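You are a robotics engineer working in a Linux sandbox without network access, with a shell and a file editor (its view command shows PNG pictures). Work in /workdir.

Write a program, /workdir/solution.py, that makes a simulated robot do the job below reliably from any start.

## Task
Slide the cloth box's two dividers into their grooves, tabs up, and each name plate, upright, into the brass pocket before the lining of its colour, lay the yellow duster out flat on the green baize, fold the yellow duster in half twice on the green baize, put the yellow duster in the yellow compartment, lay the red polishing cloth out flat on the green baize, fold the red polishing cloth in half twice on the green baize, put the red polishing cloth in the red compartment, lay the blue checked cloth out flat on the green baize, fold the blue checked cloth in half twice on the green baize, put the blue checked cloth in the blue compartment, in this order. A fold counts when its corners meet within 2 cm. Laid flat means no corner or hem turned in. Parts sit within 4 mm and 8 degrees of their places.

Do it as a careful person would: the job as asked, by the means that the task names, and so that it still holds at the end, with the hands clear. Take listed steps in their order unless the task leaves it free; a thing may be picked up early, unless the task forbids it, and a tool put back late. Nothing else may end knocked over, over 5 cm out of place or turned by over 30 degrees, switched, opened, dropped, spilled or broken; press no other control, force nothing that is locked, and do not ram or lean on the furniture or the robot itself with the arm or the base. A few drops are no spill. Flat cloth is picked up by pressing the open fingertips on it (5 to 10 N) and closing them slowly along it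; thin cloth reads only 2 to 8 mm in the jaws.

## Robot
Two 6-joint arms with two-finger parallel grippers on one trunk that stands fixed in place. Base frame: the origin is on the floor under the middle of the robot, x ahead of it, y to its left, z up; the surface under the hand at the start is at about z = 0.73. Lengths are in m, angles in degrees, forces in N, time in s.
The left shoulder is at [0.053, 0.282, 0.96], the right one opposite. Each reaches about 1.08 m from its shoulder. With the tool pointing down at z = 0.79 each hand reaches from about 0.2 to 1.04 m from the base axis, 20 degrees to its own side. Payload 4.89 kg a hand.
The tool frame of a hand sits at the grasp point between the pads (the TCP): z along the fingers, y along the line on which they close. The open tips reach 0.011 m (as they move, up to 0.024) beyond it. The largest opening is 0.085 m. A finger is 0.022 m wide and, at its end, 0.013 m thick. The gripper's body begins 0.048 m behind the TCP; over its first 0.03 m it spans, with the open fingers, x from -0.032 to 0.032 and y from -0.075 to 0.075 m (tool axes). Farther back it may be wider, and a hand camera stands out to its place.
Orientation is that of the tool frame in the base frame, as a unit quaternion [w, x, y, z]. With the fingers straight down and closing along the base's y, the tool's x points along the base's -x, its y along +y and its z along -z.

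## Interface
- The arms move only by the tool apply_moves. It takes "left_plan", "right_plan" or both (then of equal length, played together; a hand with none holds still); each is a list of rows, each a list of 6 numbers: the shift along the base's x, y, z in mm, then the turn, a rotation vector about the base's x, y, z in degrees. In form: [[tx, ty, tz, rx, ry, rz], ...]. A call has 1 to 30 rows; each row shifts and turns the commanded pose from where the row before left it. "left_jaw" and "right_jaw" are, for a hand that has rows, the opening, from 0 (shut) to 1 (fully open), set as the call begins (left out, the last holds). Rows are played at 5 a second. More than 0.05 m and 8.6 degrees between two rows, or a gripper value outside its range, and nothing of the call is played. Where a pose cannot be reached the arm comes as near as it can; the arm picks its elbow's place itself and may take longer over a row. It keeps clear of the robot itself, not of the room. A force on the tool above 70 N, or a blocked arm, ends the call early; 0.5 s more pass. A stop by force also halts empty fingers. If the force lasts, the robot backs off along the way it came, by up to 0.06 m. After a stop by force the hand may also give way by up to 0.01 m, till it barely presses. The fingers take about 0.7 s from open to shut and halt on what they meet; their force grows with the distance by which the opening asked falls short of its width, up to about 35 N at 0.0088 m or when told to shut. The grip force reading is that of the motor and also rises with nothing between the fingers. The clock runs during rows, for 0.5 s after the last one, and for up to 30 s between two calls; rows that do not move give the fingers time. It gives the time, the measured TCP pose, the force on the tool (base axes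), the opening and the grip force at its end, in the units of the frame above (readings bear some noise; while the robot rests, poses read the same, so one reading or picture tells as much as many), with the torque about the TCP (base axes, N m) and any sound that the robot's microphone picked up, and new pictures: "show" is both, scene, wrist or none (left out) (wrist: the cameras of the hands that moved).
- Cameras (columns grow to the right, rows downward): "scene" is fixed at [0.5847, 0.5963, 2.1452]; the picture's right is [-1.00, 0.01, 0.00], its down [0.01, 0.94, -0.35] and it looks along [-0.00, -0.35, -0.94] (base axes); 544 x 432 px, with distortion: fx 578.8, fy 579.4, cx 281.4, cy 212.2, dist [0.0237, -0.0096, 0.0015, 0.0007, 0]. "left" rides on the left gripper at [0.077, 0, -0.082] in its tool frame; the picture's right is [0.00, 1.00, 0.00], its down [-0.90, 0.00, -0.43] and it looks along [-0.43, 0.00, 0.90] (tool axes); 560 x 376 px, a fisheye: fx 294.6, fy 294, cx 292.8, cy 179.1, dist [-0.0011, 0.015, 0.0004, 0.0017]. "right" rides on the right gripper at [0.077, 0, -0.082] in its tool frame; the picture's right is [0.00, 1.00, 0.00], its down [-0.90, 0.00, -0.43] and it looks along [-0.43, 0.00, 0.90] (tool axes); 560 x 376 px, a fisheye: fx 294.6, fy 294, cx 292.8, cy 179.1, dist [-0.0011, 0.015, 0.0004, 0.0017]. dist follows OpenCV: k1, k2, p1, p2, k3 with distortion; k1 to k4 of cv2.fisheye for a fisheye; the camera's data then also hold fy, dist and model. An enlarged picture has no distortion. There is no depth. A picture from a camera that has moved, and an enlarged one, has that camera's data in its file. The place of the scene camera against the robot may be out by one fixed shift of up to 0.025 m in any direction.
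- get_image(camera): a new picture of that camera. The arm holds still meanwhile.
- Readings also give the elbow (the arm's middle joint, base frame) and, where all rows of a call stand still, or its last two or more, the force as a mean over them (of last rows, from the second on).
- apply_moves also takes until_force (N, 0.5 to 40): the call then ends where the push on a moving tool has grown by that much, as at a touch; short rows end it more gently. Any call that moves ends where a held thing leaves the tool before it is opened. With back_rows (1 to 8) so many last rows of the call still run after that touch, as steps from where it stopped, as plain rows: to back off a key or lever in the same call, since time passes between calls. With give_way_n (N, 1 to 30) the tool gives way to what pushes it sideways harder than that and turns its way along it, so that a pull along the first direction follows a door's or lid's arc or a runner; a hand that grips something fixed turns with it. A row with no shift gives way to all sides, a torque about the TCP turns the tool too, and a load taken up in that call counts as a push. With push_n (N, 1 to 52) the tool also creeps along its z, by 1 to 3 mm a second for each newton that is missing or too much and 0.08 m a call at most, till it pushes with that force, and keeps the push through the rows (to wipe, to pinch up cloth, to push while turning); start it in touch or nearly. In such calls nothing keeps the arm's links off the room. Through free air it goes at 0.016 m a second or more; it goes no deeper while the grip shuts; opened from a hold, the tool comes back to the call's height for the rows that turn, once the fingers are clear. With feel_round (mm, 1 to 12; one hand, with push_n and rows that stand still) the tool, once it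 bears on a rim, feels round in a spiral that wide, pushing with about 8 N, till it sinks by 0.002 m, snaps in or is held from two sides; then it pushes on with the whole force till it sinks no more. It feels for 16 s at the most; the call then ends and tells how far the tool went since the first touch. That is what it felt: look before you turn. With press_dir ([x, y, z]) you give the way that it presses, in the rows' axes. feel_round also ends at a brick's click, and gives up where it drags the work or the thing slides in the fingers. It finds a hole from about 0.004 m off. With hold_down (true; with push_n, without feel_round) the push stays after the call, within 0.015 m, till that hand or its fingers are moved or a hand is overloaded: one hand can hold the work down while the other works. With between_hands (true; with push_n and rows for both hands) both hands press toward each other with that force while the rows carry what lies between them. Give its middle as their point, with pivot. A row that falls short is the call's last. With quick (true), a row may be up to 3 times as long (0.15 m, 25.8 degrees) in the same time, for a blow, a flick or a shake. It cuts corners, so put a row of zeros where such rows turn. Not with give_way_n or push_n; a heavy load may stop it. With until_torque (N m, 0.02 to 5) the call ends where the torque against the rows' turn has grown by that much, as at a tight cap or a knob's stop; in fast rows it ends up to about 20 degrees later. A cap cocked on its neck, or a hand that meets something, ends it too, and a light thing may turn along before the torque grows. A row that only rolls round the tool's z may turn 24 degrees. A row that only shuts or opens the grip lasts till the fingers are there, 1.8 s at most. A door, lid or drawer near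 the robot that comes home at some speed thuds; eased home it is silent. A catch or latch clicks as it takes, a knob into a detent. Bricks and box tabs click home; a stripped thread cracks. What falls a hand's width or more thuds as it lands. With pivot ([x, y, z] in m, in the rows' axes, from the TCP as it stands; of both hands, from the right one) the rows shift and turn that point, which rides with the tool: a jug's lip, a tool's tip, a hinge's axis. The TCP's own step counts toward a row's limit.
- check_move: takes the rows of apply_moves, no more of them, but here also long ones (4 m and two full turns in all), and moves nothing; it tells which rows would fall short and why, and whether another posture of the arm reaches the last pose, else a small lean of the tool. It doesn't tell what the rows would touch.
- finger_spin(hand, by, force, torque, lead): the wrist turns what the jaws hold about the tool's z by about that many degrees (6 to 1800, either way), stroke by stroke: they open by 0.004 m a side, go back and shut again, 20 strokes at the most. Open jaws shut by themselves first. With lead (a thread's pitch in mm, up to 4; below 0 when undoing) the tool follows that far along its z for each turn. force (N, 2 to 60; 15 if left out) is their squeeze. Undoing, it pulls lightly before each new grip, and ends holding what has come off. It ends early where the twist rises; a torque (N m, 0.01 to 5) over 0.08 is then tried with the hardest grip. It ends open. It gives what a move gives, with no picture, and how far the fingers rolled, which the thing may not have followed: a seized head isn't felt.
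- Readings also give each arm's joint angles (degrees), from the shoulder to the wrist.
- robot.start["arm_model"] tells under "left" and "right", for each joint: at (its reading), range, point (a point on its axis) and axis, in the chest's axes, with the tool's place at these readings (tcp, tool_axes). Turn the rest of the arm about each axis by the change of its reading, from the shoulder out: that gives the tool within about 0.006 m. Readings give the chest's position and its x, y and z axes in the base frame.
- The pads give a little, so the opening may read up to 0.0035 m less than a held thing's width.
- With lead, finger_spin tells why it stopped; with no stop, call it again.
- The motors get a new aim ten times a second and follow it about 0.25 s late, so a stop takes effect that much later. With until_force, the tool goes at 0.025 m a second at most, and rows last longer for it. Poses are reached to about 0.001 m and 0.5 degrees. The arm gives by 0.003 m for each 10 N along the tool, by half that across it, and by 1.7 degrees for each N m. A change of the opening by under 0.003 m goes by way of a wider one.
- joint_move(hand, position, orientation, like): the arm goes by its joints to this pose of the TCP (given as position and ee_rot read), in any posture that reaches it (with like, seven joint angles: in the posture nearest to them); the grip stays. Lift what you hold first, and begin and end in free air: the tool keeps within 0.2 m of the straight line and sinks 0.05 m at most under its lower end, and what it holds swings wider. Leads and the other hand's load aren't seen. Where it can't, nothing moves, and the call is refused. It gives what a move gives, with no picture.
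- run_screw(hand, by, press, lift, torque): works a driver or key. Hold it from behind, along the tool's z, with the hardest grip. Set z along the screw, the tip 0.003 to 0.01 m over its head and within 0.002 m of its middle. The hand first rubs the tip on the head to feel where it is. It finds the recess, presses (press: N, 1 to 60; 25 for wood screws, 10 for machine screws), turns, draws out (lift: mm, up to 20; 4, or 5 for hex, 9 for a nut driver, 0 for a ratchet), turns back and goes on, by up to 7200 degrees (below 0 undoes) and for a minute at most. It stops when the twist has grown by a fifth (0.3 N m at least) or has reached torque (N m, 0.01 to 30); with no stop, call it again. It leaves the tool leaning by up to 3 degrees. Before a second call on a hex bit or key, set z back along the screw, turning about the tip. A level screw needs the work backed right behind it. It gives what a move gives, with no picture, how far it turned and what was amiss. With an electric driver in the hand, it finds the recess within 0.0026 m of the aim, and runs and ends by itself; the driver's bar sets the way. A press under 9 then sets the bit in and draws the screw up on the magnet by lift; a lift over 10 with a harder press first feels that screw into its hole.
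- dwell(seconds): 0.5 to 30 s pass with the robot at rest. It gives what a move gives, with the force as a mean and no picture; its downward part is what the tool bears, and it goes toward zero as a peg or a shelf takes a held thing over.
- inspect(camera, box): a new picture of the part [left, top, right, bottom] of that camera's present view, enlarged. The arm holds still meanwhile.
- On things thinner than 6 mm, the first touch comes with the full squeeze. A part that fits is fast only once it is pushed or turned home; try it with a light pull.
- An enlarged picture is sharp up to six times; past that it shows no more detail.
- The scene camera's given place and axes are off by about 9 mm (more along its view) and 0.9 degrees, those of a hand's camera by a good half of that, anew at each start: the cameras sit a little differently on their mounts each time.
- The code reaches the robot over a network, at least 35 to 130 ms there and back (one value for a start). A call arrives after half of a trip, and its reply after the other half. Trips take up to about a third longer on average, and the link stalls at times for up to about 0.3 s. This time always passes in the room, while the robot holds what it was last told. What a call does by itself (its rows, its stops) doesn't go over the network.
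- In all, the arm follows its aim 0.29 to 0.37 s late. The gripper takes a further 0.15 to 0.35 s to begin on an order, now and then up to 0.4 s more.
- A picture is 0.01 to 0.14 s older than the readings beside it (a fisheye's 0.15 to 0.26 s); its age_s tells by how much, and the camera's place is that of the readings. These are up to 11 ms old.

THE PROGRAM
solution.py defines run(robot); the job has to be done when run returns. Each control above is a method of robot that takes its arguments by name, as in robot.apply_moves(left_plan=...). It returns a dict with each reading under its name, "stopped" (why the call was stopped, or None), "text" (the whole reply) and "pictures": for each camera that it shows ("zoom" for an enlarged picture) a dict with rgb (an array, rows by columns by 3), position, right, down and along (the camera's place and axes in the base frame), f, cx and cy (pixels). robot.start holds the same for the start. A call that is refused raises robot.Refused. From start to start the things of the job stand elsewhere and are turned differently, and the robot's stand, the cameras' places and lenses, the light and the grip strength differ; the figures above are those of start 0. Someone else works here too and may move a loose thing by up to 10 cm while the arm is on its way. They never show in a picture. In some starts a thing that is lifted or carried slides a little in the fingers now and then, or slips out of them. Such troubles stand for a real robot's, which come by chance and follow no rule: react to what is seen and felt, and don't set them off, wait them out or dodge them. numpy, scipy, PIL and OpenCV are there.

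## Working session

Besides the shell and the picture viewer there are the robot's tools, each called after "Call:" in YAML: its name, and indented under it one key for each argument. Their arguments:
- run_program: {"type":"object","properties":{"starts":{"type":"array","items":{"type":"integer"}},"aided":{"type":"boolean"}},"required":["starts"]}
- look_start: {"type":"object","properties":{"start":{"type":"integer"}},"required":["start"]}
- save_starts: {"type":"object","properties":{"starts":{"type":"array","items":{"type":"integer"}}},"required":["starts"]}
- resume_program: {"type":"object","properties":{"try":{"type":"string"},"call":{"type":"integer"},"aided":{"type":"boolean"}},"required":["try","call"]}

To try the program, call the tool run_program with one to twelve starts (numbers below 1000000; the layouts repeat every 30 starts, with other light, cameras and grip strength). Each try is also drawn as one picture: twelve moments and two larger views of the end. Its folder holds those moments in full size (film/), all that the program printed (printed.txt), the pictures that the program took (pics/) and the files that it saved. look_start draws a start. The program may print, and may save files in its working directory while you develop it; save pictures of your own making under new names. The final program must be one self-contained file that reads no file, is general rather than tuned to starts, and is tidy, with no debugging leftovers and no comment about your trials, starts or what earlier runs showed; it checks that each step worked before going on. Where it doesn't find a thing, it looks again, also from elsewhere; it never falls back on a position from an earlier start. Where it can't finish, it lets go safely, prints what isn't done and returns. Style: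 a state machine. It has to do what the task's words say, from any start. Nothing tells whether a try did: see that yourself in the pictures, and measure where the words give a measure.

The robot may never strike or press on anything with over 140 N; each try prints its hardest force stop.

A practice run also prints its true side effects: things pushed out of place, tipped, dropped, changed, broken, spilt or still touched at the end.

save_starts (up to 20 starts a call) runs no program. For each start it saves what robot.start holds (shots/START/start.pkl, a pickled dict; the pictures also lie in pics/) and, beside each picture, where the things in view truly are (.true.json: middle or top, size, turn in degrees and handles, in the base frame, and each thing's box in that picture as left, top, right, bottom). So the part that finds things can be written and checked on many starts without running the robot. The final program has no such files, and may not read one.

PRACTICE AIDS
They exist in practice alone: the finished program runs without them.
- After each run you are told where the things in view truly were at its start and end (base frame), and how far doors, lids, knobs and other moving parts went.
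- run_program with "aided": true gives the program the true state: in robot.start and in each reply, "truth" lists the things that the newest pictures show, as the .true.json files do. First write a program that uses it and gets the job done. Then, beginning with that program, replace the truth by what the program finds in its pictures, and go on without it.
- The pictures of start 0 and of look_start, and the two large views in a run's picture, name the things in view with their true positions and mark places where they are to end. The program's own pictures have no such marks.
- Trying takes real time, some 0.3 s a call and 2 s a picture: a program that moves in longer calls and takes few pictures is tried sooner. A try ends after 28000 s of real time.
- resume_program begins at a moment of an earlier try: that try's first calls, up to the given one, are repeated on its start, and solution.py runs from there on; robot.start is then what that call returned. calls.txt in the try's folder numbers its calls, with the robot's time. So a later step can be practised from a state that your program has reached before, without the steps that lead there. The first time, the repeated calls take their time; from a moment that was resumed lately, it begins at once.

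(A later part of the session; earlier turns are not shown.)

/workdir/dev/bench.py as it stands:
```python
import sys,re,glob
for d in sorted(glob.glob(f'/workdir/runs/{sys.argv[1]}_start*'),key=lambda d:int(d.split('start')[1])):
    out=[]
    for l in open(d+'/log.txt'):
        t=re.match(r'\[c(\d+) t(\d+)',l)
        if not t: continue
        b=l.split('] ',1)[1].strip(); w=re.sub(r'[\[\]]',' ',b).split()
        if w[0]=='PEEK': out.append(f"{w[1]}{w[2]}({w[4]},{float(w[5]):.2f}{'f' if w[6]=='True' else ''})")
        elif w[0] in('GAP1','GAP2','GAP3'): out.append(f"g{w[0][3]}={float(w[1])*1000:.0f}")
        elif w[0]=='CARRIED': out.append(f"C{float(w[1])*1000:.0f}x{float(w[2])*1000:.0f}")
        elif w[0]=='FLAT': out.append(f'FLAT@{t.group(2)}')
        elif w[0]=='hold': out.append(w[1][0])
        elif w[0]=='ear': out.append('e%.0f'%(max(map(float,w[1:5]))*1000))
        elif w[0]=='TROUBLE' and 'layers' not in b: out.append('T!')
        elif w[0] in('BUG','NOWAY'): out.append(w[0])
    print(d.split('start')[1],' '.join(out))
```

View /workdir/v/a.png

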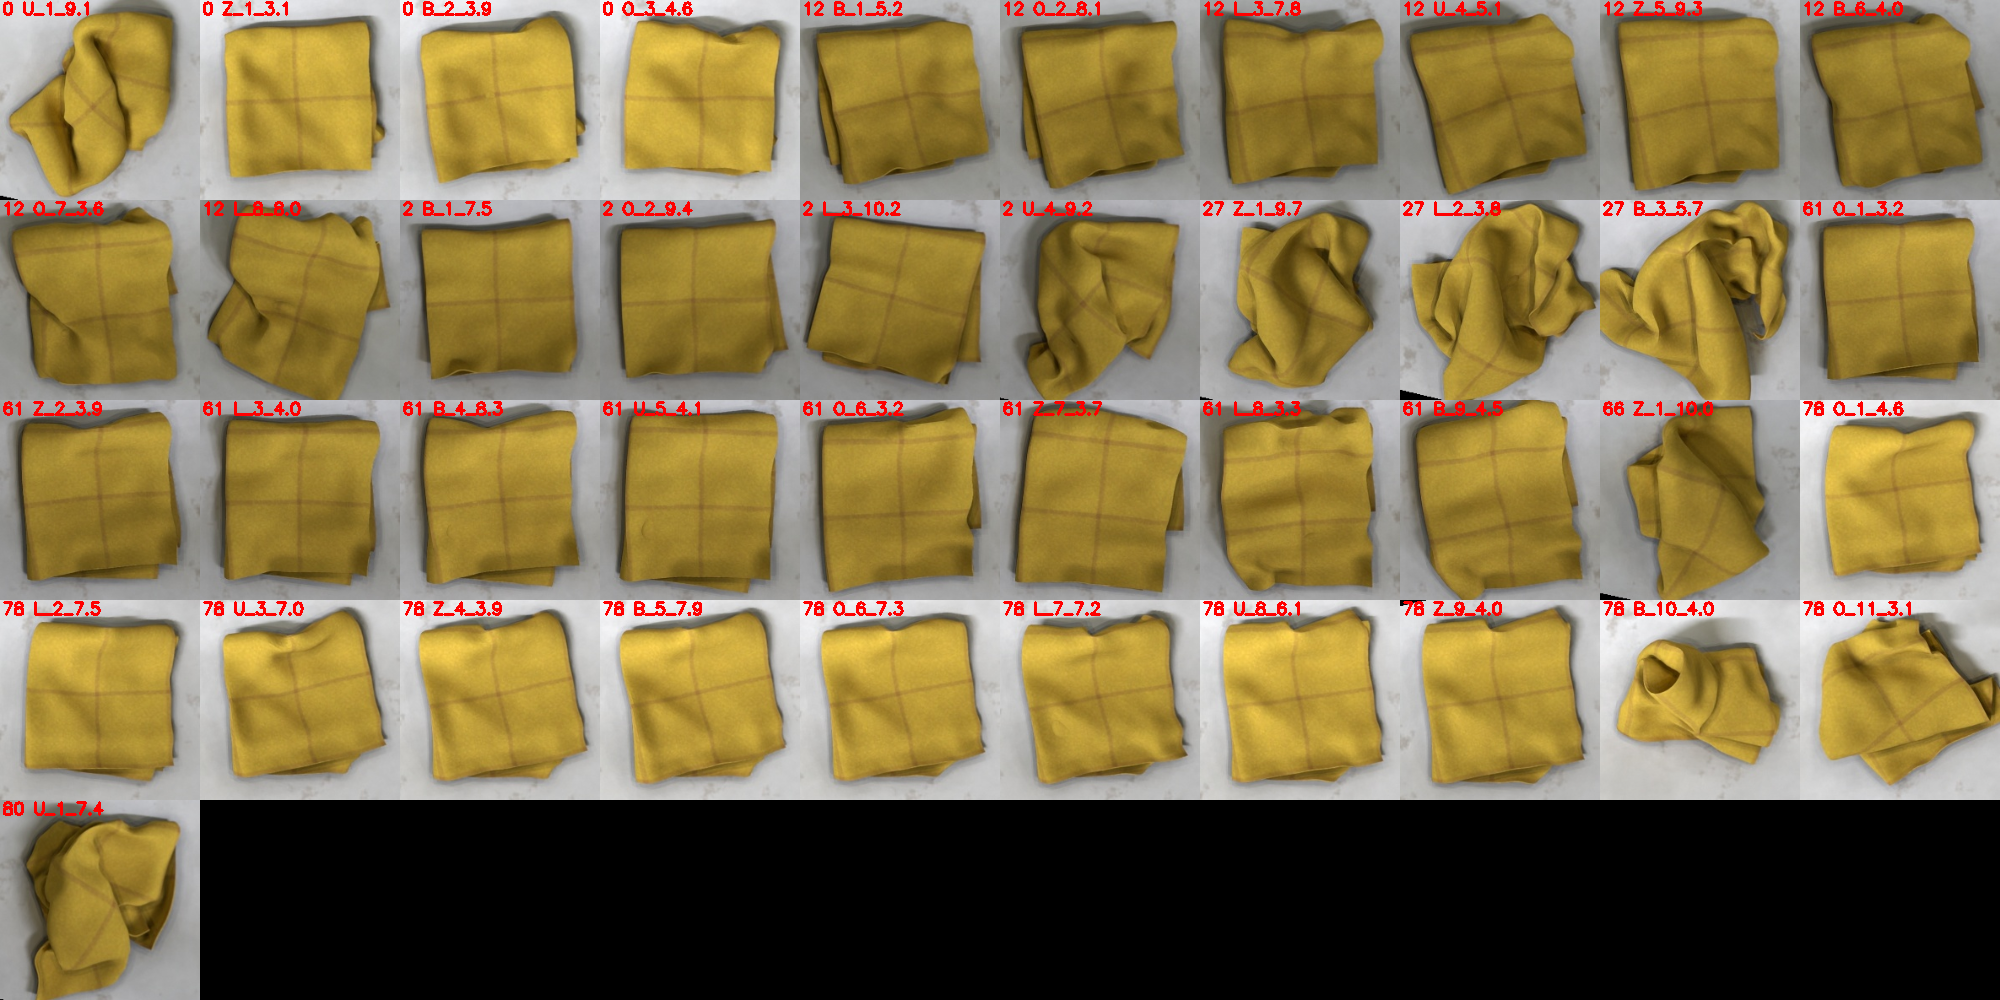

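```bash
cd /workdir; ls; wc -l src/*.py; python3 dev/bench.py 034 2>&1 | cut -c1-600 | head -60
```

```text
build.py
dev
exp
mo.py
mont.py
pics
runs
sh.sh
shots
solution.py
src
start0
tab.py
v
   415 src/a_geometry.py
   312 src/b_robot.py
   239 src/c_table.py
   461 src/d_things.py
   333 src/dd_stray.py
   159 src/e_outline.py
   287 src/f_pair.py
   250 src/g_cloth.py
   185 src/h_fold.py
   278 src/z_job.py
  2919 total
Traceback (most recent call last):
  File "/workdir/dev/bench.py", line 10, in <module>
    elif w[0]=='CARRIED': out.append(f"C{float(w[1])*1000:.0f}x{float(w[2])*1000:.0f}")
                                                                ~~~~~^^^^^^
ValueError: could not convert string to float: 'U'
```

```bash
cd /workdir; cat src/g_cloth.py
```

```text
# ---------------------------------------------------------------- a cloth

SIDE_LENGTH = 0.272
HEM_INSET = 0.008
END_INSET = 0.016
HEM_BEYOND_TIPS = 0.038
# The fingertips' way as they turn a strip's end over: the share of the way, their height and their lean.
TURNING = ((0.07, 0.03, 0), (0.26, 0.07, -12), (0.5, 0.088, -28), (0.79, 0.066, -40), (0.96, 0.026, -40), (1, 0.012, -40))
# The fingertips' way as they lift a folded cloth (into it, up) and as they lay it down (from the compartment's middle, up).
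LIFTING = ((0.02, 0.05), (0.07, 0.13), (0.08, 0.22))
LAYING = ((-0.058, 0.22), (-0.058, 0.145), (-0.08, 0.118), (-0.04, 0.092), (0.008, 0.042), (0.022, 0.017), (0.04, 0.015))
LEAVING = ((0.05, 0.04), (0.03, 0.1), (-0.04, 0.14))

Hold = namedtuple("Hold", "kind a b inward")


def squareness(corner):
    """How much a bend of the outline looks like one of the cloth's own corners, from 0 to 1."""
    shortest = min(length for _, length in corner.legs)
    return float(np.exp(-((corner.angle - 92) / 20) ** 2 - (corner.blunt / 0.015) ** 2) * min(1, shortest / 0.05))


def on_hem(kind, a, b, inward):
    """The hold of a hem by its two ends."""
    way = unit(b - a)
    inward = across(way) * np.sign(across(way) @ inward)
    return Hold(kind, a + END_INSET * way + HEM_INSET * inward, b - END_INSET * way + HEM_INSET * inward, inward)


def holds(outline, rng):
    """Ways to take hold of a cloth that is not yet flat, each with how promising it is."""
    for p, q in combinations(outline.corners, 2):
        way, length = unit(q.tip - p.tip), np.linalg.norm(q.tip - p.tip)
        (u, _), (p_in, _) = sorted(p.legs, key=lambda leg: -leg[0] @ way)
        (v, _), (q_in, _) = sorted(q.legs, key=lambda leg: leg[0] @ way)
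        straight = min(u @ way, -v @ way) > np.cos(np.radians(18)) and p_in @ q_in > 0
        score = min(squareness(p), squareness(q)) * np.exp(-((length - SIDE_LENGTH + 0.004) / 0.018) ** 2)
        if straight and score > 0.15:
            hold = on_hem("hem", p.tip, q.tip, p_in + q_in)
            yield 3 + score + 0.3 * hold.inward[0] + rng.uniform(0, 0.15), hold
    for p, q in sides(outline.quadrilateral()) if outline.area > 0.045 else ():
        ends = [outline.corner_near(point, 0.02) for point in (p, q)]
        score = sum(squareness(end) for end in ends if end) / 2 + rng.uniform(0, 0.3)
        if 0.21 < np.linalg.norm(q - p) < 0.3:
            yield 1.3 + score, on_hem("side", p, q, outline.middle - p)
    for corner in outline.corners:
        for (u, run), (v, other) in (corner.legs, corner.legs[::-1]):
            if run > 0.12 and squareness(corner) > 0.1:
                score = squareness(corner) * rng.uniform(0.3, 0.6) + 6 * min(run, 0.22) + 4 * min(other, 0.15) - 0.6
                yield score, on_hem("leg", corner.tip, corner.tip + u * min(run, rng.uniform(0.2, 0.25)), v)
    for angle in rng.uniform(0, 180, 6):
        reach = outline.points @ toward(angle)
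        a, b = (p + 0.018 * unit(outline.middle - p) for p in outline.points[[np.argmin(reach), np.argmax(reach)]])
        yield 0.65 + np.linalg.norm(a - b), Hold("span", a, b, None)


class Cloth:
    """One cloth, and the moves that lay it out."""

    def __init__(self, name, colour, body, table, box):
        self.name, self.colour, self.body, self.table, self.box = name, colour, body, table, box
        self.pair = Pair(body, table)
        self.rng = np.random.default_rng(0)
        self.middle = None
        self.tried = []
        self.missed = False

    def outline(self, views, plan):
        allowed = ~self.box.lining(self.colour, plan)
        return Outline(patch_of(self.colour, views, plan, [self.table.visible(view, plan) & allowed for view in views]), plan)

    def spot(self, views):
        """Search the table for it in these views."""
        low, high = self.table.bounds
        try:
            outline = self.outline(views, Plan(low - 0.03, high + 0.03, self.table.level + 0.01, 0.003))
            self.middle = outline.middle if outline.area > 0.0015 else None
        except Astray:
            self.middle = None

    def find(self):
        """Its outline from near; if it is not where it was last seen, search the table and look again."""
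        for ahead in (0.0, 0.15, -0.06, None):
            if self.middle is not None:
                views = self.table.close_views(at(self.middle, self.table.level), 0.35, 0.14)
                with suppress(Astray):
                    outline = self.outline(views, Plan(self.middle - 0.22, self.middle + 0.22, self.table.level + 0.008, 0.001))
                    if outline.area > (0.004 if ahead == 0 else 0.0012):
                        return outline
            if ahead is not None:
                self.spot(self.table.overview(ahead))
        raise Trouble(f"the {self.name} was not found")

    def look(self, height=0.002):
        """Its outline on the baize, and the views of both hands that show it."""
        middle = self.table.middle
        self.pair.to_lookout()
        views = [self.body.look(hand) for hand in HANDS]
        if not self.box.fit(views):
            self.box.locate()
            self.pair.to_lookout()
        outline = self.outline(views, Plan(middle - (0.22, 0.27), middle + (0.22, 0.27), self.table.level + height, 0.001))
        self.middle = outline.middle
        if outline.area < 0.004 or outline.cut_off(views):
            raise Astray(f"the {self.name} is not on the baize")
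        return outline, views

    def is_open(self, outline):
        """Whether it lies on the baize at its full size, but perhaps for a small corner."""
        tips, missing = outline.squared()
        dbg("open?", round(outline.area, 4), np.array([np.linalg.norm(a - b) for a, b in sides(tips)]), missing, round(outline.straying(tips), 4), (np.abs(tips - self.table.middle) - BAIZE_HALF).max(0))  #DBG
        return (outline.area > 0.0704 - 1.5 * missing.max() ** 2 and min(np.linalg.norm(a - b) for a, b in sides(tips)) > SIDE_LENGTH - 0.011
                and outline.straying(tips) < max(0.011, missing.max()) and missing.max() < 0.032
                and np.all(np.abs(tips - self.table.middle) < np.array(BAIZE_HALF) + 0.013))

    def smooth(self, tip, missing):
        """Unroll a corner that is turned in: draw it inward, and stroke it out again; tells whether there was room.

        A large or stubborn one is first rubbed inward, which loosens the roll.
        """
        way, rubbing = unit(np.sign(tip - self.middle)), missing > 0.01 or self.tried[-1:] == ["corner"]
        far = 2 * missing + (0.06 if rubbing else 0.05)
        pin, width = tip - way * min(far, 0.085), min(far - 0.005, 0.08)
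        single = handiest(self.body, self.table, pin, way, width)
        if not single:
            return False
        self.tried.append("corner")
        roll = tip - way * (missing + 0.008)
        if rubbing and single.tips(roll, 0.002):
            single.touch(roll)
            self.body.drag({single.hand: -way * min(missing + 0.01, 0.03)})
        single.stroke(pin, 0.032, 0.008, width)
        return True

    def ends(self, outline):
        """Places to pinch a heap at, as (point, way into it); those farthest from its middle tend to come first."""
        picks = {int(np.argmax(outline.points @ toward(angle))) for angle in range(0, 360, 20)}
        ends = sorted(outline.points[list(picks)],
                      key=lambda p: -np.linalg.norm(p - outline.middle) * self.rng.uniform(0.85, 1.15))
        places = [(p + 0.022 * unit(outline.middle - p), unit(outline.middle - p)) for p in ends]
        places += [(outline.middle, toward(angle)) for angle in (0, 90)]
        return [(point, way) for point, way in places
                if all(self.table.supports([point - way * PINCH / 2, point + way * PINCH / 2], 0.003))]

    def catch(self, outline):
        """Pinch a heap by an end with one hand; gives the hand."""
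        body, table = self.body, self.table
        for point, inward in self.ends(outline):
            options = []
            for hand, quarter in product(HANDS, (90, -90)):
                single = Single(body, table, hand, inward, quarter)
                poses = [single.tips(point, height, 2, PINCH) for height in (0.1, 0.025, 0.01)]
                options.append((single.awkwardness(poses) - 60 * SIDE[hand] * (point[1] - table.middle[1] / 2), hand, poses))
            cost, hand, poses = min(options, key=lambda option: option[0])
            if cost == np.inf:
                continue
            dbg_outline("heap", outline, [point])  #DBG
            table.bring(hand, poses[0], PINCH, onward=[Pose(table.at(0, -0.18 * SIDE[hand]))])
            body.travel({hand: poses[1:2]}, step=0.03)
            body.shift({hand: -0.032 * UP}, step=0.005, until_force=4)
            body.press([hand])
            body.sweep({hand: -inward}, PINCH, 0)
            body.shift({hand: 0.06 * UP})
            if not body.loaded(hand):
                raise Trouble("the heap was not caught")
            return hand
        raise Trouble("there is no room to take hold of the heap")

    def trail(self, hand):
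        """Let the cloth hang from one hand, and trail it across the baize."""
        body, table, side = self.body, self.table, SIDE[hand]
        here = body.pose(hand)
        table.make_way(hand, Pose(table.at(0, -0.18 * side)))
        marks = [table.at(-0.02, 0.19 * side, 0.39), table.at(-0.02, 0.17 * side, 0.3),
                 table.at(-0.02, -0.08 * side, 0.07), table.at(-0.02, -0.15 * side, 0.04)]
        path = [body.stance(hand, at(here.p, table.level + 0.39), body.arms[hand].yaw(here))]
        body.travel({hand: path + [body.stance(hand, mark) for mark in marks]})
        body.stay([hand], 1, jaw=0.02)
        body.shift({hand: [0, -0.03 * side, 0]})
        body.shift({hand: 0.08 * UP})

    def put_down(self):
        """Free the hands; if one has the cloth up in the air, it lays it on the baize first."""
        body, level = self.body, self.table.level
        holding = [hand for hand in HANDS if body.loaded(hand) and body.pose(hand).p[2] > level + 0.12][:1]
        others = [hand for hand in HANDS if hand not in holding]
        body.stay(others, 1, jaw=0.03)
        for hand in others:
            body.follow({hand: [self.table.raised(hand, body.pose(hand))]})
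        self.table.untangle()
        for hand in holding:
            self.trail(hand)

    def hanging(self, stand):
        slack = max(stand.span - 0.02, 0.09)
        return [stand.moved(height=0.06), stand.moved(height=0.2, span=slack),
                Stand(self.table.middle[0] - 0.11, self.table.middle[1], 0.29, 90, slack)]

    def spread(self, outline):
        """Make one attempt to lay the cloth flat, by the most promising hold that the hands can take."""
        def promise(entry):
            score, hold = entry
            return score - (0.8 if outline.area < 0.06 else 0.1) * self.tried[-3:].count(hold.kind) ** 2 / 2

        promising = [entry for entry in holds(outline, self.rng) if promise(entry) > -1 and outline.area > 0.016]
        for _, hold in sorted(promising, key=promise, reverse=True):
            for stand in sorted((Stand.on(hold.a, hold.b), Stand.on(hold.b, hold.a)), key=lambda s: abs(s.angle - 90)):
                if self.missed and hold.inward is not None:
                    stand = stand._replace(tilt=3 * np.sign(hold.inward @ stand.front))
                if self.pair.prepare(stand, self.hanging(stand)):
                    dbg_outline(self.colour, outline, [hold.a, hold.b], hold.kind)  #DBG
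                    dbg("hold", hold.kind, np.array(stand), self.missed)  #DBG
                    self.tried.append(hold.kind)
                    return self.lay(hold, stand)
        self.tried.append("heap")
        return self.trail(self.catch(outline))

    def landing(self, span, whole_hem):
        """The farthest stand at which a held edge can be let go, with room left to iron it or to take it again."""
        pair, (x, y) = self.pair, self.table.middle
        for far in np.arange(0.106 if whole_hem else 0.09, 0, -0.003):
            end = Stand(x + far, y, 0.01, 90, span)
            if whole_hem:
                roomy = far < 0.078 or pair.ironing(end, toward(0), 0.023)[1]
            else:
                roomy = far < 0.05 or pair.plan([end.moved((0.025, 0), height=0)], [PINCH])
            if roomy and pair.plan([end], [LOOSE + SPARE / 2]):
                break
        return end

    def lay(self, hold, stand):
        """Pinch at a stand, let the cloth hang taut between the hands, and trail it down on the baize."""
        pair = self.pair
        scooping, self.missed = self.missed, True
        pair.pinch(stand, hold.inward if scooping else None)
        *lift, hang = self.hanging(stand)
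        pair.move(lift, step=0.05)
        self.missed = False
        pair.leans = None
        pair.move([hang], step=0.05, rest=2)
        span = max(pair.stretch(), stand.span) - 0.006
        dbg("taut", stand.span, span)  #DBG
        whole_hem = hold.kind in ("hem", "side", "leg") and 0.21 < span < 0.26
        end = self.landing(span, whole_hem)
        back = self.table.near - 0.02 if whole_hem else self.table.middle[0] - 0.155
        pair.move([end._replace(x=back, height=0.28), end._replace(x=back, height=0.235),
                   end.moved((-0.065, 0), height=0.04), end], step=0.04)
        pair.let_go(end, toward(0))
        if whole_hem:
            pair.iron(end, toward(0))
```

```bash
cd /workdir; cat dev/bench.py; sed -i "s/elif w\[0\]=='CARRIED': out.append(.*/elif w[0]=='CARRIED': out.append('C')/" dev/bench.py; python3 dev/bench.py 034 2>&1 | cut -c1-900 | head -40
```

```text
import sys,re,glob
for d in sorted(glob.glob(f'/workdir/runs/{sys.argv[1]}_start*'),key=lambda d:int(d.split('start')[1])):
    out=[]
    for l in open(d+'/log.txt'):
        t=re.match(r'\[c(\d+) t(\d+)',l)
        if not t: continue
        b=l.split('] ',1)[1].strip(); w=re.sub(r'[\[\]]',' ',b).split()
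        if w[0]=='PEEK': out.append(f"{w[1]}{w[2]}({w[4]},{float(w[5]):.2f}{'f' if w[6]=='True' else ''})")
        elif w[0] in('GAP1','GAP2','GAP3'): out.append(f"g{w[0][3]}={float(w[1])*1000:.0f}")
        elif w[0]=='CARRIED': out.append(f"C{float(w[1])*1000:.0f}x{float(w[2])*1000:.0f}")
        elif w[0]=='FLAT': out.append(f'FLAT@{t.group(2)}')
        elif w[0]=='hold': out.append(w[1][0])
        elif w[0]=='ear': out.append('e%.0f'%(max(map(float,w[1:5]))*1000))
        elif w[0]=='TROUBLE' and 'layers' not in b: out.append('T!')
        elif w[0] in('BUG','NOWAY'): out.append(w[0])
    print(d.split('start')[1],' '.join(out))
0 l s e7 FLAT@126 g1=15 g1=7 g2=9 g2=9 C s s h l h h e6 FLAT@505 g1=6 g2=12 g2=12 C C C
2 s l h l s l h h FLAT@275 g1=9 g2=17 g2=11 C C C C s l h h h h e7
12 l T! s h h e9 FLAT@169 g1=8 g2=11 g2=14 C C C C C C C C s s s s l
17 s l l s h e18 e20 e18 h e18 e15 e13 h h h h e8 e6 e6 h h e8 FLAT@618 g1=16 g1=15 g1=16
21 l h s h h e19 h h h h s s h l h s h s l T! s h
27 s h h e5 FLAT@162 g1=11 g1=6 g2=9 g2=9 C C C s s s l h s s h h
61 l h FLAT@100 g1=9 g1=7 g2=16 g2=7 C C C C C C C C C s s s l h h e9 h
66 l h h h e5 FLAT@181 g1=7 g2=7 C s l l h h h h h h h e14 s e16
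73 s s l s h h h h h h h h h h h h h h h h h
78 s h FLAT@108 g1=9 g1=12 g2=14 g2=8 C C C C C C C C C C C h s e17 e11
80 s l h e6 e7 FLAT@182 g1=12 g1=11 g2=16 g2=12 C h h e5 FLAT@445 g1=25 g1=21 g1=21 g1=22 h h h h e6 FLAT@659
82 T! T! s l s l s s s s s l l h e6 FLAT@430 g1=40 h l h h h e8 e7 e6 h
```

```bash
cd /workdir; cat src/z_job.py src/h_fold.py
```

```text
# ---------------------------------------------------------------- the job

CLOTHS = {"yellow": "yellow duster", "red": "red polishing cloth", "blue": "blue checked cloth"}
MOST_SETBACKS = 25
MOST_LAYS = 45
MOST_SEARCHES = 20
# The gaps between a fold's corners above which it is mended a first, a second and a last time.
ON_BAIZE = (0.009, 0.014, 0.017)
IN_BOX = (0.016, 0.018, 0.018)
# What the measuring can raise on a picture that does not show what was expected.
MISREADINGS = (ValueError, LookupError, cv2.error)


class State(Enum):
    SURVEY = auto()
    NEXT = auto()
    TAKE = auto()
    GAUGE = auto()
    INSERT = auto()
    PRESS = auto()
    SEARCH = auto()
    PICK_UP = auto()
    HAND_OVER = auto()
    LAY_DOWN = auto()
    FETCH = auto()
    SPREAD = auto()
    FOLD_ONCE = auto()
    CHECK_STRIP = auto()
    FOLD_TWICE = auto()
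    CHECK_PACKET = auto()
    STOW = auto()
    CHECK_STOWED = auto()
    RECOVER = auto()
    GIVE_UP = auto()
    LEAVE = auto()
    DONE = auto()


# The check that tells, after a trouble in a state, whether the folds are still good.
CHECKED_AGAIN = {State.CHECK_STRIP: State.CHECK_STRIP, State.FOLD_TWICE: State.CHECK_STRIP,
                 State.CHECK_PACKET: State.CHECK_PACKET, State.STOW: State.CHECK_PACKET,
                 State.CHECK_STOWED: State.CHECK_STOWED}


class Job:
    """The state machine: each state has a method of its name, which gives the next state."""

    def __init__(self, robot):
        self.body = body = Body(robot)
        self.table = table = Table(body)
        self.box = Box(body, table)
        slotted_block, plate_block = SlottedBlock(body, table), PlateBlock(body, table)
        dividers = [divider("first divider"), divider("second divider")]
        plates = [plate(colour) for colour in COLOURS]
        self.holders = [self.box, slotted_block, plate_block]
        self.blocks = {**dict.fromkeys(dividers, slotted_block), **dict.fromkeys(plates, plate_block)}
        self.cloths = [Cloth(name, colour, body, table, self.box) for colour, name in CLOTHS.items()]
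        self.to_do = dividers + plates + self.cloths
        self.fitter = self.folder = self.found = None
        self.setbacks = self.searches = 0
        self.fallback, self.wedged = State.FETCH, False

    @property
    def thing(self):
        return self.to_do[0]

    def run(self):
        state = State.SURVEY
        while state is not State.DONE:
            dbg("STATE", state.name, self.to_do and self.thing.name)  #DBG
            try:
                state = getattr(self, state.name.lower())()
            except (Trouble, self.body.robot.Refused, *MISREADINGS) as trouble:
                state = self.after_trouble(state, trouble)

    def after_trouble(self, state, trouble):
        print(f"{state.name}: {trouble}")
        dbg("TROUBLE", state.name, trouble)  #DBG
        self.setbacks += 1
        if state is not State.RECOVER:
            self.fallback = self.fallback_from(state, trouble)
        if state in (State.GIVE_UP, State.LEAVE):
            return State.LEAVE if state is State.GIVE_UP else State.DONE
        return State.RECOVER if self.setbacks <= MOST_SETBACKS else State.GIVE_UP

    def fallback_from(self, state, trouble):
        """Where the work on a cloth goes on after a trouble."""
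        if isinstance(trouble, Astray):
            return State.FETCH
        if state in CHECKED_AGAIN and self.setbacks % 5:
            return CHECKED_AGAIN[state]
        return State.FETCH if state in (State.FETCH, State.STOW, State.CHECK_STOWED) else State.SPREAD

    def finished(self):
        self.to_do.pop(0)
        self.setbacks = self.searches = 0
        return State.NEXT

    def survey(self):
        self.table.survey()
        views = self.table.overview()
        for holder in self.holders:
            holder.spot(views)
        self.box.locate()
        for cloth in self.cloths:
            cloth.spot(views)
        return State.NEXT

    def next(self):
        self.fitter = self.folder = None
        if not self.to_do:
            return State.LEAVE
        if isinstance(self.thing, Cloth):
            return State.FETCH
        self.fitter = Retriever(self.body, self.table, self.box, self.thing)
        return State.TAKE

    def free_seats(self):
        if self.thing.colour in self.box.pockets:
            return [self.box.pockets[self.thing.colour]]
        return [groove for groove in self.box.grooves
                if all(np.linalg.norm(groove.p - seat.p) > 0.01 for seat in self.box.parts.values())]

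    def take(self):
        block = self.blocks[self.thing]
        block.stock(block.locate(), [part for part in self.to_do if self.blocks.get(part) is block])
        if self.thing not in block.parts:
            raise Astray(f"the {self.thing.name} is not in the {block.name}")
        self.fitter.take(block, self.free_seats())
        return State.GAUGE if self.fitter.grasp.width > self.thing.thickness else State.INSERT

    def gauge(self):
        self.fitter.gauge()
        return State.INSERT if self.fitter.sits_well() else State.LAY_DOWN

    def insert(self):
        self.fitter.approach()
        if not self.fitter.insert():
            raise Trouble(f"the {self.thing.name} did not go in")
        return State.PRESS

    def press(self):
        height = self.fitter.press_home()
        self.wedged = height > 0.002
        if not -0.0055 < height <= 0.002:
            raise Astray(f"the {self.thing.name} is not home in its seat")
        self.box.parts[self.thing] = self.fitter.grasp.seat
        self.box.put(self.box.place)
        dbg("SEATED", self.thing.name, height)  #DBG
        return self.finished()

    def search(self):
        self.searches += 1
        if self.searches > MOST_SEARCHES:
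            return State.GIVE_UP
        self.blocks[self.thing].give(self.thing)
        lower_hand = min((self.body.pose(hand).p for hand in HANDS), key=lambda point: point[2])
        finder = Finder(self.body, self.table, self.box, self.thing, self.searches)
        self.found = finder.find(at(lower_hand, self.table.level + 0.02), (0.0, 0.0, 0.0, 0.15)[self.searches % 4])
        if not self.found:
            return State.TAKE
        if not self.wedged and self.fitter.is_in_seat(self.found[0]):
            return State.PRESS
        return State.PICK_UP

    def pick_up(self):
        place, top_known = self.found
        seats, self.wedged = self.free_seats() if top_known else [], False
        if not self.fitter.pick_up(place, seats):
            self.fitter.nudge(place)
            return State.SEARCH
        return State.GAUGE if self.fitter.grasp.seat else State.HAND_OVER

    def hand_over(self):
        other = self.fitter.taking_over(self.fitter.grasp, self.free_seats())
        if not other:
            return State.LAY_DOWN
        self.fitter.hand_over(other)
        return State.GAUGE

    def lay_down(self):
        self.fitter.lay_down()
        return State.SEARCH

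    def fetch(self):
        cloth = self.thing
        cloth.trail(cloth.catch(cloth.find()))
        return State.SPREAD

    def spread(self):
        cloth = self.thing
        outline, _ = cloth.look()
        if cloth.is_open(outline):
            tips, missing = outline.squared()
            if missing.max() < 0.005:
                dbg_outline("flat", outline, tips, "flat")  #DBG
                dbg("FLAT", cloth.tried)  #DBG
                self.folder = Folder(cloth, outline)
                return State.FOLD_ONCE
            dbg_outline("ear", outline, tips, "ear")  #DBG
            dbg("ear", missing)  #DBG
            if cloth.tried[-2:] != ["corner"] * 2 and cloth.smooth(tips[np.argmax(missing)], missing.max()):
                return State.SPREAD
        if len(cloth.tried) > MOST_LAYS:
            return State.GIVE_UP
        cloth.spread(outline)
        return State.SPREAD

    def matched(self, measure, mend, limits):
        """Measure a fold, and mend it while its gap is over each limit in turn; tells whether the last one is kept."""
        gap = measure()
        for limit in limits:
            if not limit < gap < 0.05:
                break
            mend()
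            gap, before = measure(), gap
            if before < gap <= limits[-1]:
                break
        return gap <= limits[-1]

    def fold_once(self):
        self.folder.fold_once()
        return State.CHECK_STRIP

    def check_strip(self):
        return State.FOLD_TWICE if self.matched(self.folder.first_gap, self.folder.match_first, ON_BAIZE) else State.SPREAD

    def fold_twice(self):
        self.folder.fold_twice()
        return State.CHECK_PACKET

    def check_packet(self):
        return State.STOW if self.matched(self.folder.second_gap, self.folder.match_second, ON_BAIZE) else State.SPREAD

    def stow(self):
        self.folder.stow()
        return State.CHECK_STOWED

    def check_stowed(self):
        if not self.matched(self.folder.stowed_gap, self.folder.match_second, IN_BOX):
            if _S.get("lenient"): dbg("BADSTOW"); return self.finished()  #DBG
            raise Astray(f"the {self.thing.name} does not lie well in its compartment")
        return self.finished()

    def recover(self):
        body = self.body
        if not self.box.place:
            return State.SURVEY
        if isinstance(self.thing, Cloth):
            self.thing.put_down()
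            return self.fallback
        if self.fitter.is_held():
            body.shift({self.fitter.hand: 0.05 * UP}, step=0.01)
            return State.GAUGE if self.fitter.grasp.seat and self.setbacks % 4 else State.LAY_DOWN
        for hand in HANDS:
            if body.loaded(hand):
                body.stay([hand], 1, jaw=body.opening(hand) + 0.012)
            body.follow({hand: [self.table.raised(hand, body.pose(hand))]}, step=0.02)
        self.table.untangle()
        return State.TAKE if self.thing in self.blocks[self.thing].parts and self.setbacks % 2 else State.SEARCH

    def give_up(self):
        print("Not done:", ", ".join(thing.name for thing in self.to_do))
        if isinstance(self.thing, Cloth):
            self.thing.put_down()
        elif self.fitter and self.fitter.is_held():
            self.fitter.lay_down()
        return State.LEAVE

    def leave(self):
        for hand in filter(self.body.loaded, HANDS):
            self.table.set_down(hand)
        self.table.send({hand: self.table.waiting_pose(hand) for hand in HANDS}, {hand: WIDEST for hand in HANDS})
        return State.DONE


def run(robot):
    Job(robot).run()
# ---------------------------------------------------------------- folding and stowing

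def is_packet(whole, top):
    """Whether a cloth's outline and its top layer are those of one that is folded twice."""
    return np.all(np.abs(np.array(whole.size()) - SIDE_LENGTH / 2) < 0.026) and top.area > 0.0125


class Folder:
    """Folds a cloth that lies flat, keeping track of its four corners, and puts it in the box."""

    def __init__(self, cloth, flat):
        self.cloth, self.body, self.table, self.pair = cloth, cloth.body, cloth.table, cloth.pair
        near_right, far_right, far_left, near_left = flat.squared()[0]
        self.lower = np.array([far_left, far_right])
        self.upper = np.array([near_left, near_right])
        self.whole = flat
        self.way = self.end = self.mending = None
        self.hand = self.empty = self.open_corner = None

    def examine(self):
        """Look at the folded cloth; gives its top layer."""
        self.whole, views = self.cloth.look(0.004)
        frame = [at(point, self.table.level) for point in self.whole.frame()]
        return top_layer([self.body.zoom(view, frame) for view in views], self.cloth.colour, self.whole)

    def fold_once(self):
        """Take the near hem by its ends, and turn it over onto the far one."""
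        pair = self.pair
        hold = on_hem("hem", *self.upper, self.lower[0] - self.upper[0])
        goal = on_hem("hem", *self.lower, -hold.inward)
        stand, way = Stand.on(hold.a, hold.b), -goal.inward
        end = Stand.on(goal.a, goal.b).moved(-way * (HEM_BEYOND_TIPS - HEM_INSET), height=0.01, span=stand.span)
        arc = [stand.toward(end, share).moved(height=height)
               for share, height in ((0.25, 0.04), (0.5, 0.085), (0.73, 0.07), (0.93, 0.025))] + [end]
        if not pair.prepare(stand, arc):
            raise Trouble("the first fold is out of the hands' reach")
        dbg("fold one", way, np.array(stand), np.array(end), pair.leans)  #DBG
        pair.pinch(stand, hold.inward)
        pair.move(arc, step=0.025, rest=1)
        pair.let_go(end, way)
        pair.iron(end, way)

    def first_gap(self):
        """How far apart the corners are that the first fold should bring together."""
        top = self.examine()
        self.upper = top.own_corners()[[2, 1]]
        self.lower = np.array([self.whole.within(corner) for corner in self.lower])
        gap = max(scatter(corners) for corners in zip(self.upper, self.lower, self.whole.quadrilateral()[[2, 1]]))
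        width, length = self.whole.size()
        dbg("GAP1", round(gap, 4), (self.upper - self.lower).ravel(), top.squared()[1][[2, 1]], round(width, 4), round(length, 4))  #DBG
        dbg_outline("strip", top, [*self.upper, *self.lower], f"{gap * 1000:.0f}")  #DBG
        neat = abs(width - SIDE_LENGTH / 2) < 0.022 and abs(length - SIDE_LENGTH) < 0.025 and top.area > 0.028
        return gap if neat else np.inf

    def match_first(self):
        """Slide the upper corners onto the lower ones."""
        for inset in (0.024, 0.04, 0.06, 0.08):
            if self.pair.drag(self.upper - [[inset, 0.022], [inset, -0.022]], self.lower - self.upper - [0.002, 0]):
                break

    def fold_twice(self):
        """Take one end of the strip by its middle, and turn it over onto the other end."""
        ends = sorted(self.whole.ends(), key=lambda point: -point[1])
        options = []
        for index, hand, quarter in product((0, 1), HANDS, (90, -90)):
            near, far = ends[1 - index], ends[index]
            single = Single(self.body, self.table, hand, unit(far - near), quarter)
            start, end = near + single.way * BITE, far - single.way * BITE
            arc = [single.tips(start + share * (end - start), height, lean) for share, height, lean in TURNING]
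            cost = single.awkwardness(single.over_edge(near, 2) + arc) - 3 * SIDE[hand] * single.way[1]
            options.append((cost, single, index, near, end, arc))
        cost, single, self.end, near, end, arc = min(options, key=lambda option: option[0])
        if cost == np.inf:
            raise Trouble("the second fold is out of the hands' reach")
        dbg("fold two", single.hand, single.way, single.quarter, cost)  #DBG
        self.way = single.way
        single.scoop(near, 2)
        self.body.travel({single.hand: arc}, step=0.025, rest=1)
        single.let_go()
        single.stroke(end - 0.018 * single.way, 0, 0.048)

    def four_corners(self, top):
        """The corners of the twice folded cloth, from its top layer down.

        Those of the lower half are where they were last seen, unless one of them shows elsewhere.
        """
        uppermost, outermost = top.own_corners()[2 - self.end], self.whole.quadrilateral()[2 - self.end]
        under = (self.upper - self.lower)[1 - self.end]
        turned = np.array([uppermost, self.whole.within(uppermost + under - 2 * (under @ self.way) * self.way)])
        lying = np.array([self.whole.within(corners[self.end]) for corners in (self.upper, self.lower)])
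        if np.linalg.norm(turned - outermost, axis=1).min() > 0.007:
            lying += min(outermost - lying, key=np.linalg.norm)
        return np.vstack([turned, lying])

    def second_gap(self):
        """How far apart the four corners are; notes the top layer's corner and the shift that would mend that."""
        top = self.examine()
        corners = self.four_corners(top)
        gap = scatter([*corners, self.whole.quadrilateral()[2 - self.end]])
        dbg("GAP2", round(gap, 4), (corners[:3] - corners[3]).ravel(), top.squared()[1][2 - self.end], np.array(self.whole.size()), top.area)  #DBG
        dbg_outline("packet", top, corners, f"{gap * 1000:.0f}")  #DBG
        self.mending = corners[0], corners[2:].mean(axis=0) - corners[:2].mean(axis=0), 0.0
        return gap if is_packet(self.whole, top) else np.inf

    def match_second(self):
        """Slide the upper half onto the lower one."""
        corner, shift, floor = self.mending
        point = corner + unit(self.whole.middle - corner) * 0.04
        single = handiest(self.body, self.table, point, self.way, floor=floor)
        if single:
            single.touch(point)
            self.body.drag({single.hand: shift})

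    def carrying(self, hinge):
        """The hand that takes the folded cloth by its last fold, and its ways up and down into the compartment."""
        place = self.cloth.box.compartment(self.cloth.colour)
        way = place.r[:2, 1] * np.sign(place.r[0, 1])
        options = []
        for hand, quarter, flip in product(HANDS, (90, -90), (-1, 1)):
            taker = Single(self.body, self.table, hand, self.way, quarter)
            layer = Single(self.body, self.table, hand, way, flip * quarter)
            up = [taker.tips(hinge + self.way * (BITE + far), height) for far, height in LIFTING]
            for lean in range(0, 49, 8):
                down = [layer.tips(place.p[:2] + way * far, height, lean, LOOSE) for far, height in LAYING + LEAVING]
                if all(down):
                    cost = taker.awkwardness(taker.over_edge(hinge, 3) + up + down) + lean + 10 * flip
                    options.append((cost, taker, up, down, -way + flip * np.sign(across(self.way)[0]) * across(way)))
                    break
        cost, *best = min(options, key=lambda option: option[0], default=[np.inf])
        if cost == np.inf:
            raise Trouble(f"no hand can take the {self.cloth.name} to its compartment")
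        dbg("carry", best[0].hand, best[0].quarter, cost, swing_and_twist(best[2][-1].r), best[3])  #DBG
        return best

    def view_into_box(self):
        """An enlargement of the compartment, from over it."""
        body, box, hand = self.body, self.cloth.box, self.hand
        for _ in range(2):
            self.table.bring(hand, body.viewpoint(hand, box.compartment(self.cloth.colour).p, 0.26, 0, 8), WIDEST, rest=2)
            view = body.look(hand)
            if box.fit([view]):
                return body.zoom(view, box.compartment(self.cloth.colour)(rectangle(0.09, 0.09, 0.02)), 0.03)
            box.locate()
        raise Trouble(f"the {self.cloth.colour} compartment was not made out")

    def stow(self):
        """Let the folded cloth hang from its last fold, and lay it down in its compartment."""
        body = self.body
        hinge = self.whole.edge_middles(self.way, self.whole.frame().mean(axis=0))[0]
        self.hand = self.carrying(hinge)[0].hand
        self.empty = self.view_into_box()
        taker, up, down, self.open_corner = self.carrying(hinge)
        hand = taker.hand
        self.table.make_way(hand, *down)
        taker.scoop(hinge, 3)
        body.travel({hand: up}, step=0.03)
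        body.travel({hand: down[:1]}, step=0.035, rest=2)
        body.travel({hand: down[1:3]}, step=0.02)
        body.travel({hand: down[3:len(LAYING)]}, step=0.01, until_force=10)
        body.stay([hand], 1, jaw=LOOSE)
        body.travel({hand: down[len(LAYING):]}, step=0.02)

    def stowed_gap(self):
        """How far the top layer's corner is from those under it, as the cloth lies in its compartment."""
        view, colour = self.view_into_box(), self.cloth.colour
        place = self.cloth.box.compartment(colour)
        plan = Plan(place.p[:2] - 0.125, place.p[:2] + 0.125, place.p[2] + 0.004, 0.001)
        now, before = (cv2.GaussianBlur(seen.colours(plan.points), (0, 0), 1) for seen in (view, self.empty))
        gain = np.max((now + 4) / (before + 4), axis=-1)
        wood = np.float32(coloured(before, "mahogany") & coloured(now, "mahogany"))
        light = cv2.GaussianBlur(gain * wood, (0, 0), 25) / (cv2.GaussianBlur(wood, (0, 0), 25) + 1e-9)
        floor, label = (plan.region(place(rectangle(*half))) for half in ((0.084, 0.0875), (0.0525, 0.056)))
        mask = coloured(now, colour) & floor & ((gain > 1.09 * light) | label)
        _S["picture"] = now * (0.6 + 0.4 * mask[..., None])  #DBG
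        dbg("STOWED", colour, place.p, place.yaw)  #DBG
        patch = biggest_patch(morph(morph(mask, cv2.MORPH_OPEN, 3), cv2.MORPH_CLOSE, 7))
        self.whole = Outline(morph(morph(patch, cv2.MORPH_CLOSE, 21), cv2.MORPH_OPEN, 9), plan)
        dbg_outline("stowed", self.whole)  #DBG
        top = top_layer([view], colour, self.whole)
        upper, lower = (max(corners, key=lambda corner: corner @ self.open_corner)
                        for corners in (top.own_corners(), self.whole.quadrilateral()))
        self.mending, self.way = (upper, lower - upper, FLOOR + 0.002), place.r[:2, 0]
        dbg("GAP3", round(np.linalg.norm(lower - upper), 4), upper - lower, np.array(self.whole.size()), top.area, self.whole.middle - place.p[:2])  #DBG
        dbg_outline("boxed", top, [upper, lower], f"{np.linalg.norm(lower - upper) * 1000:.0f}")  #DBG
        return np.linalg.norm(lower - upper) if is_packet(self.whole, top) else np.inf
```

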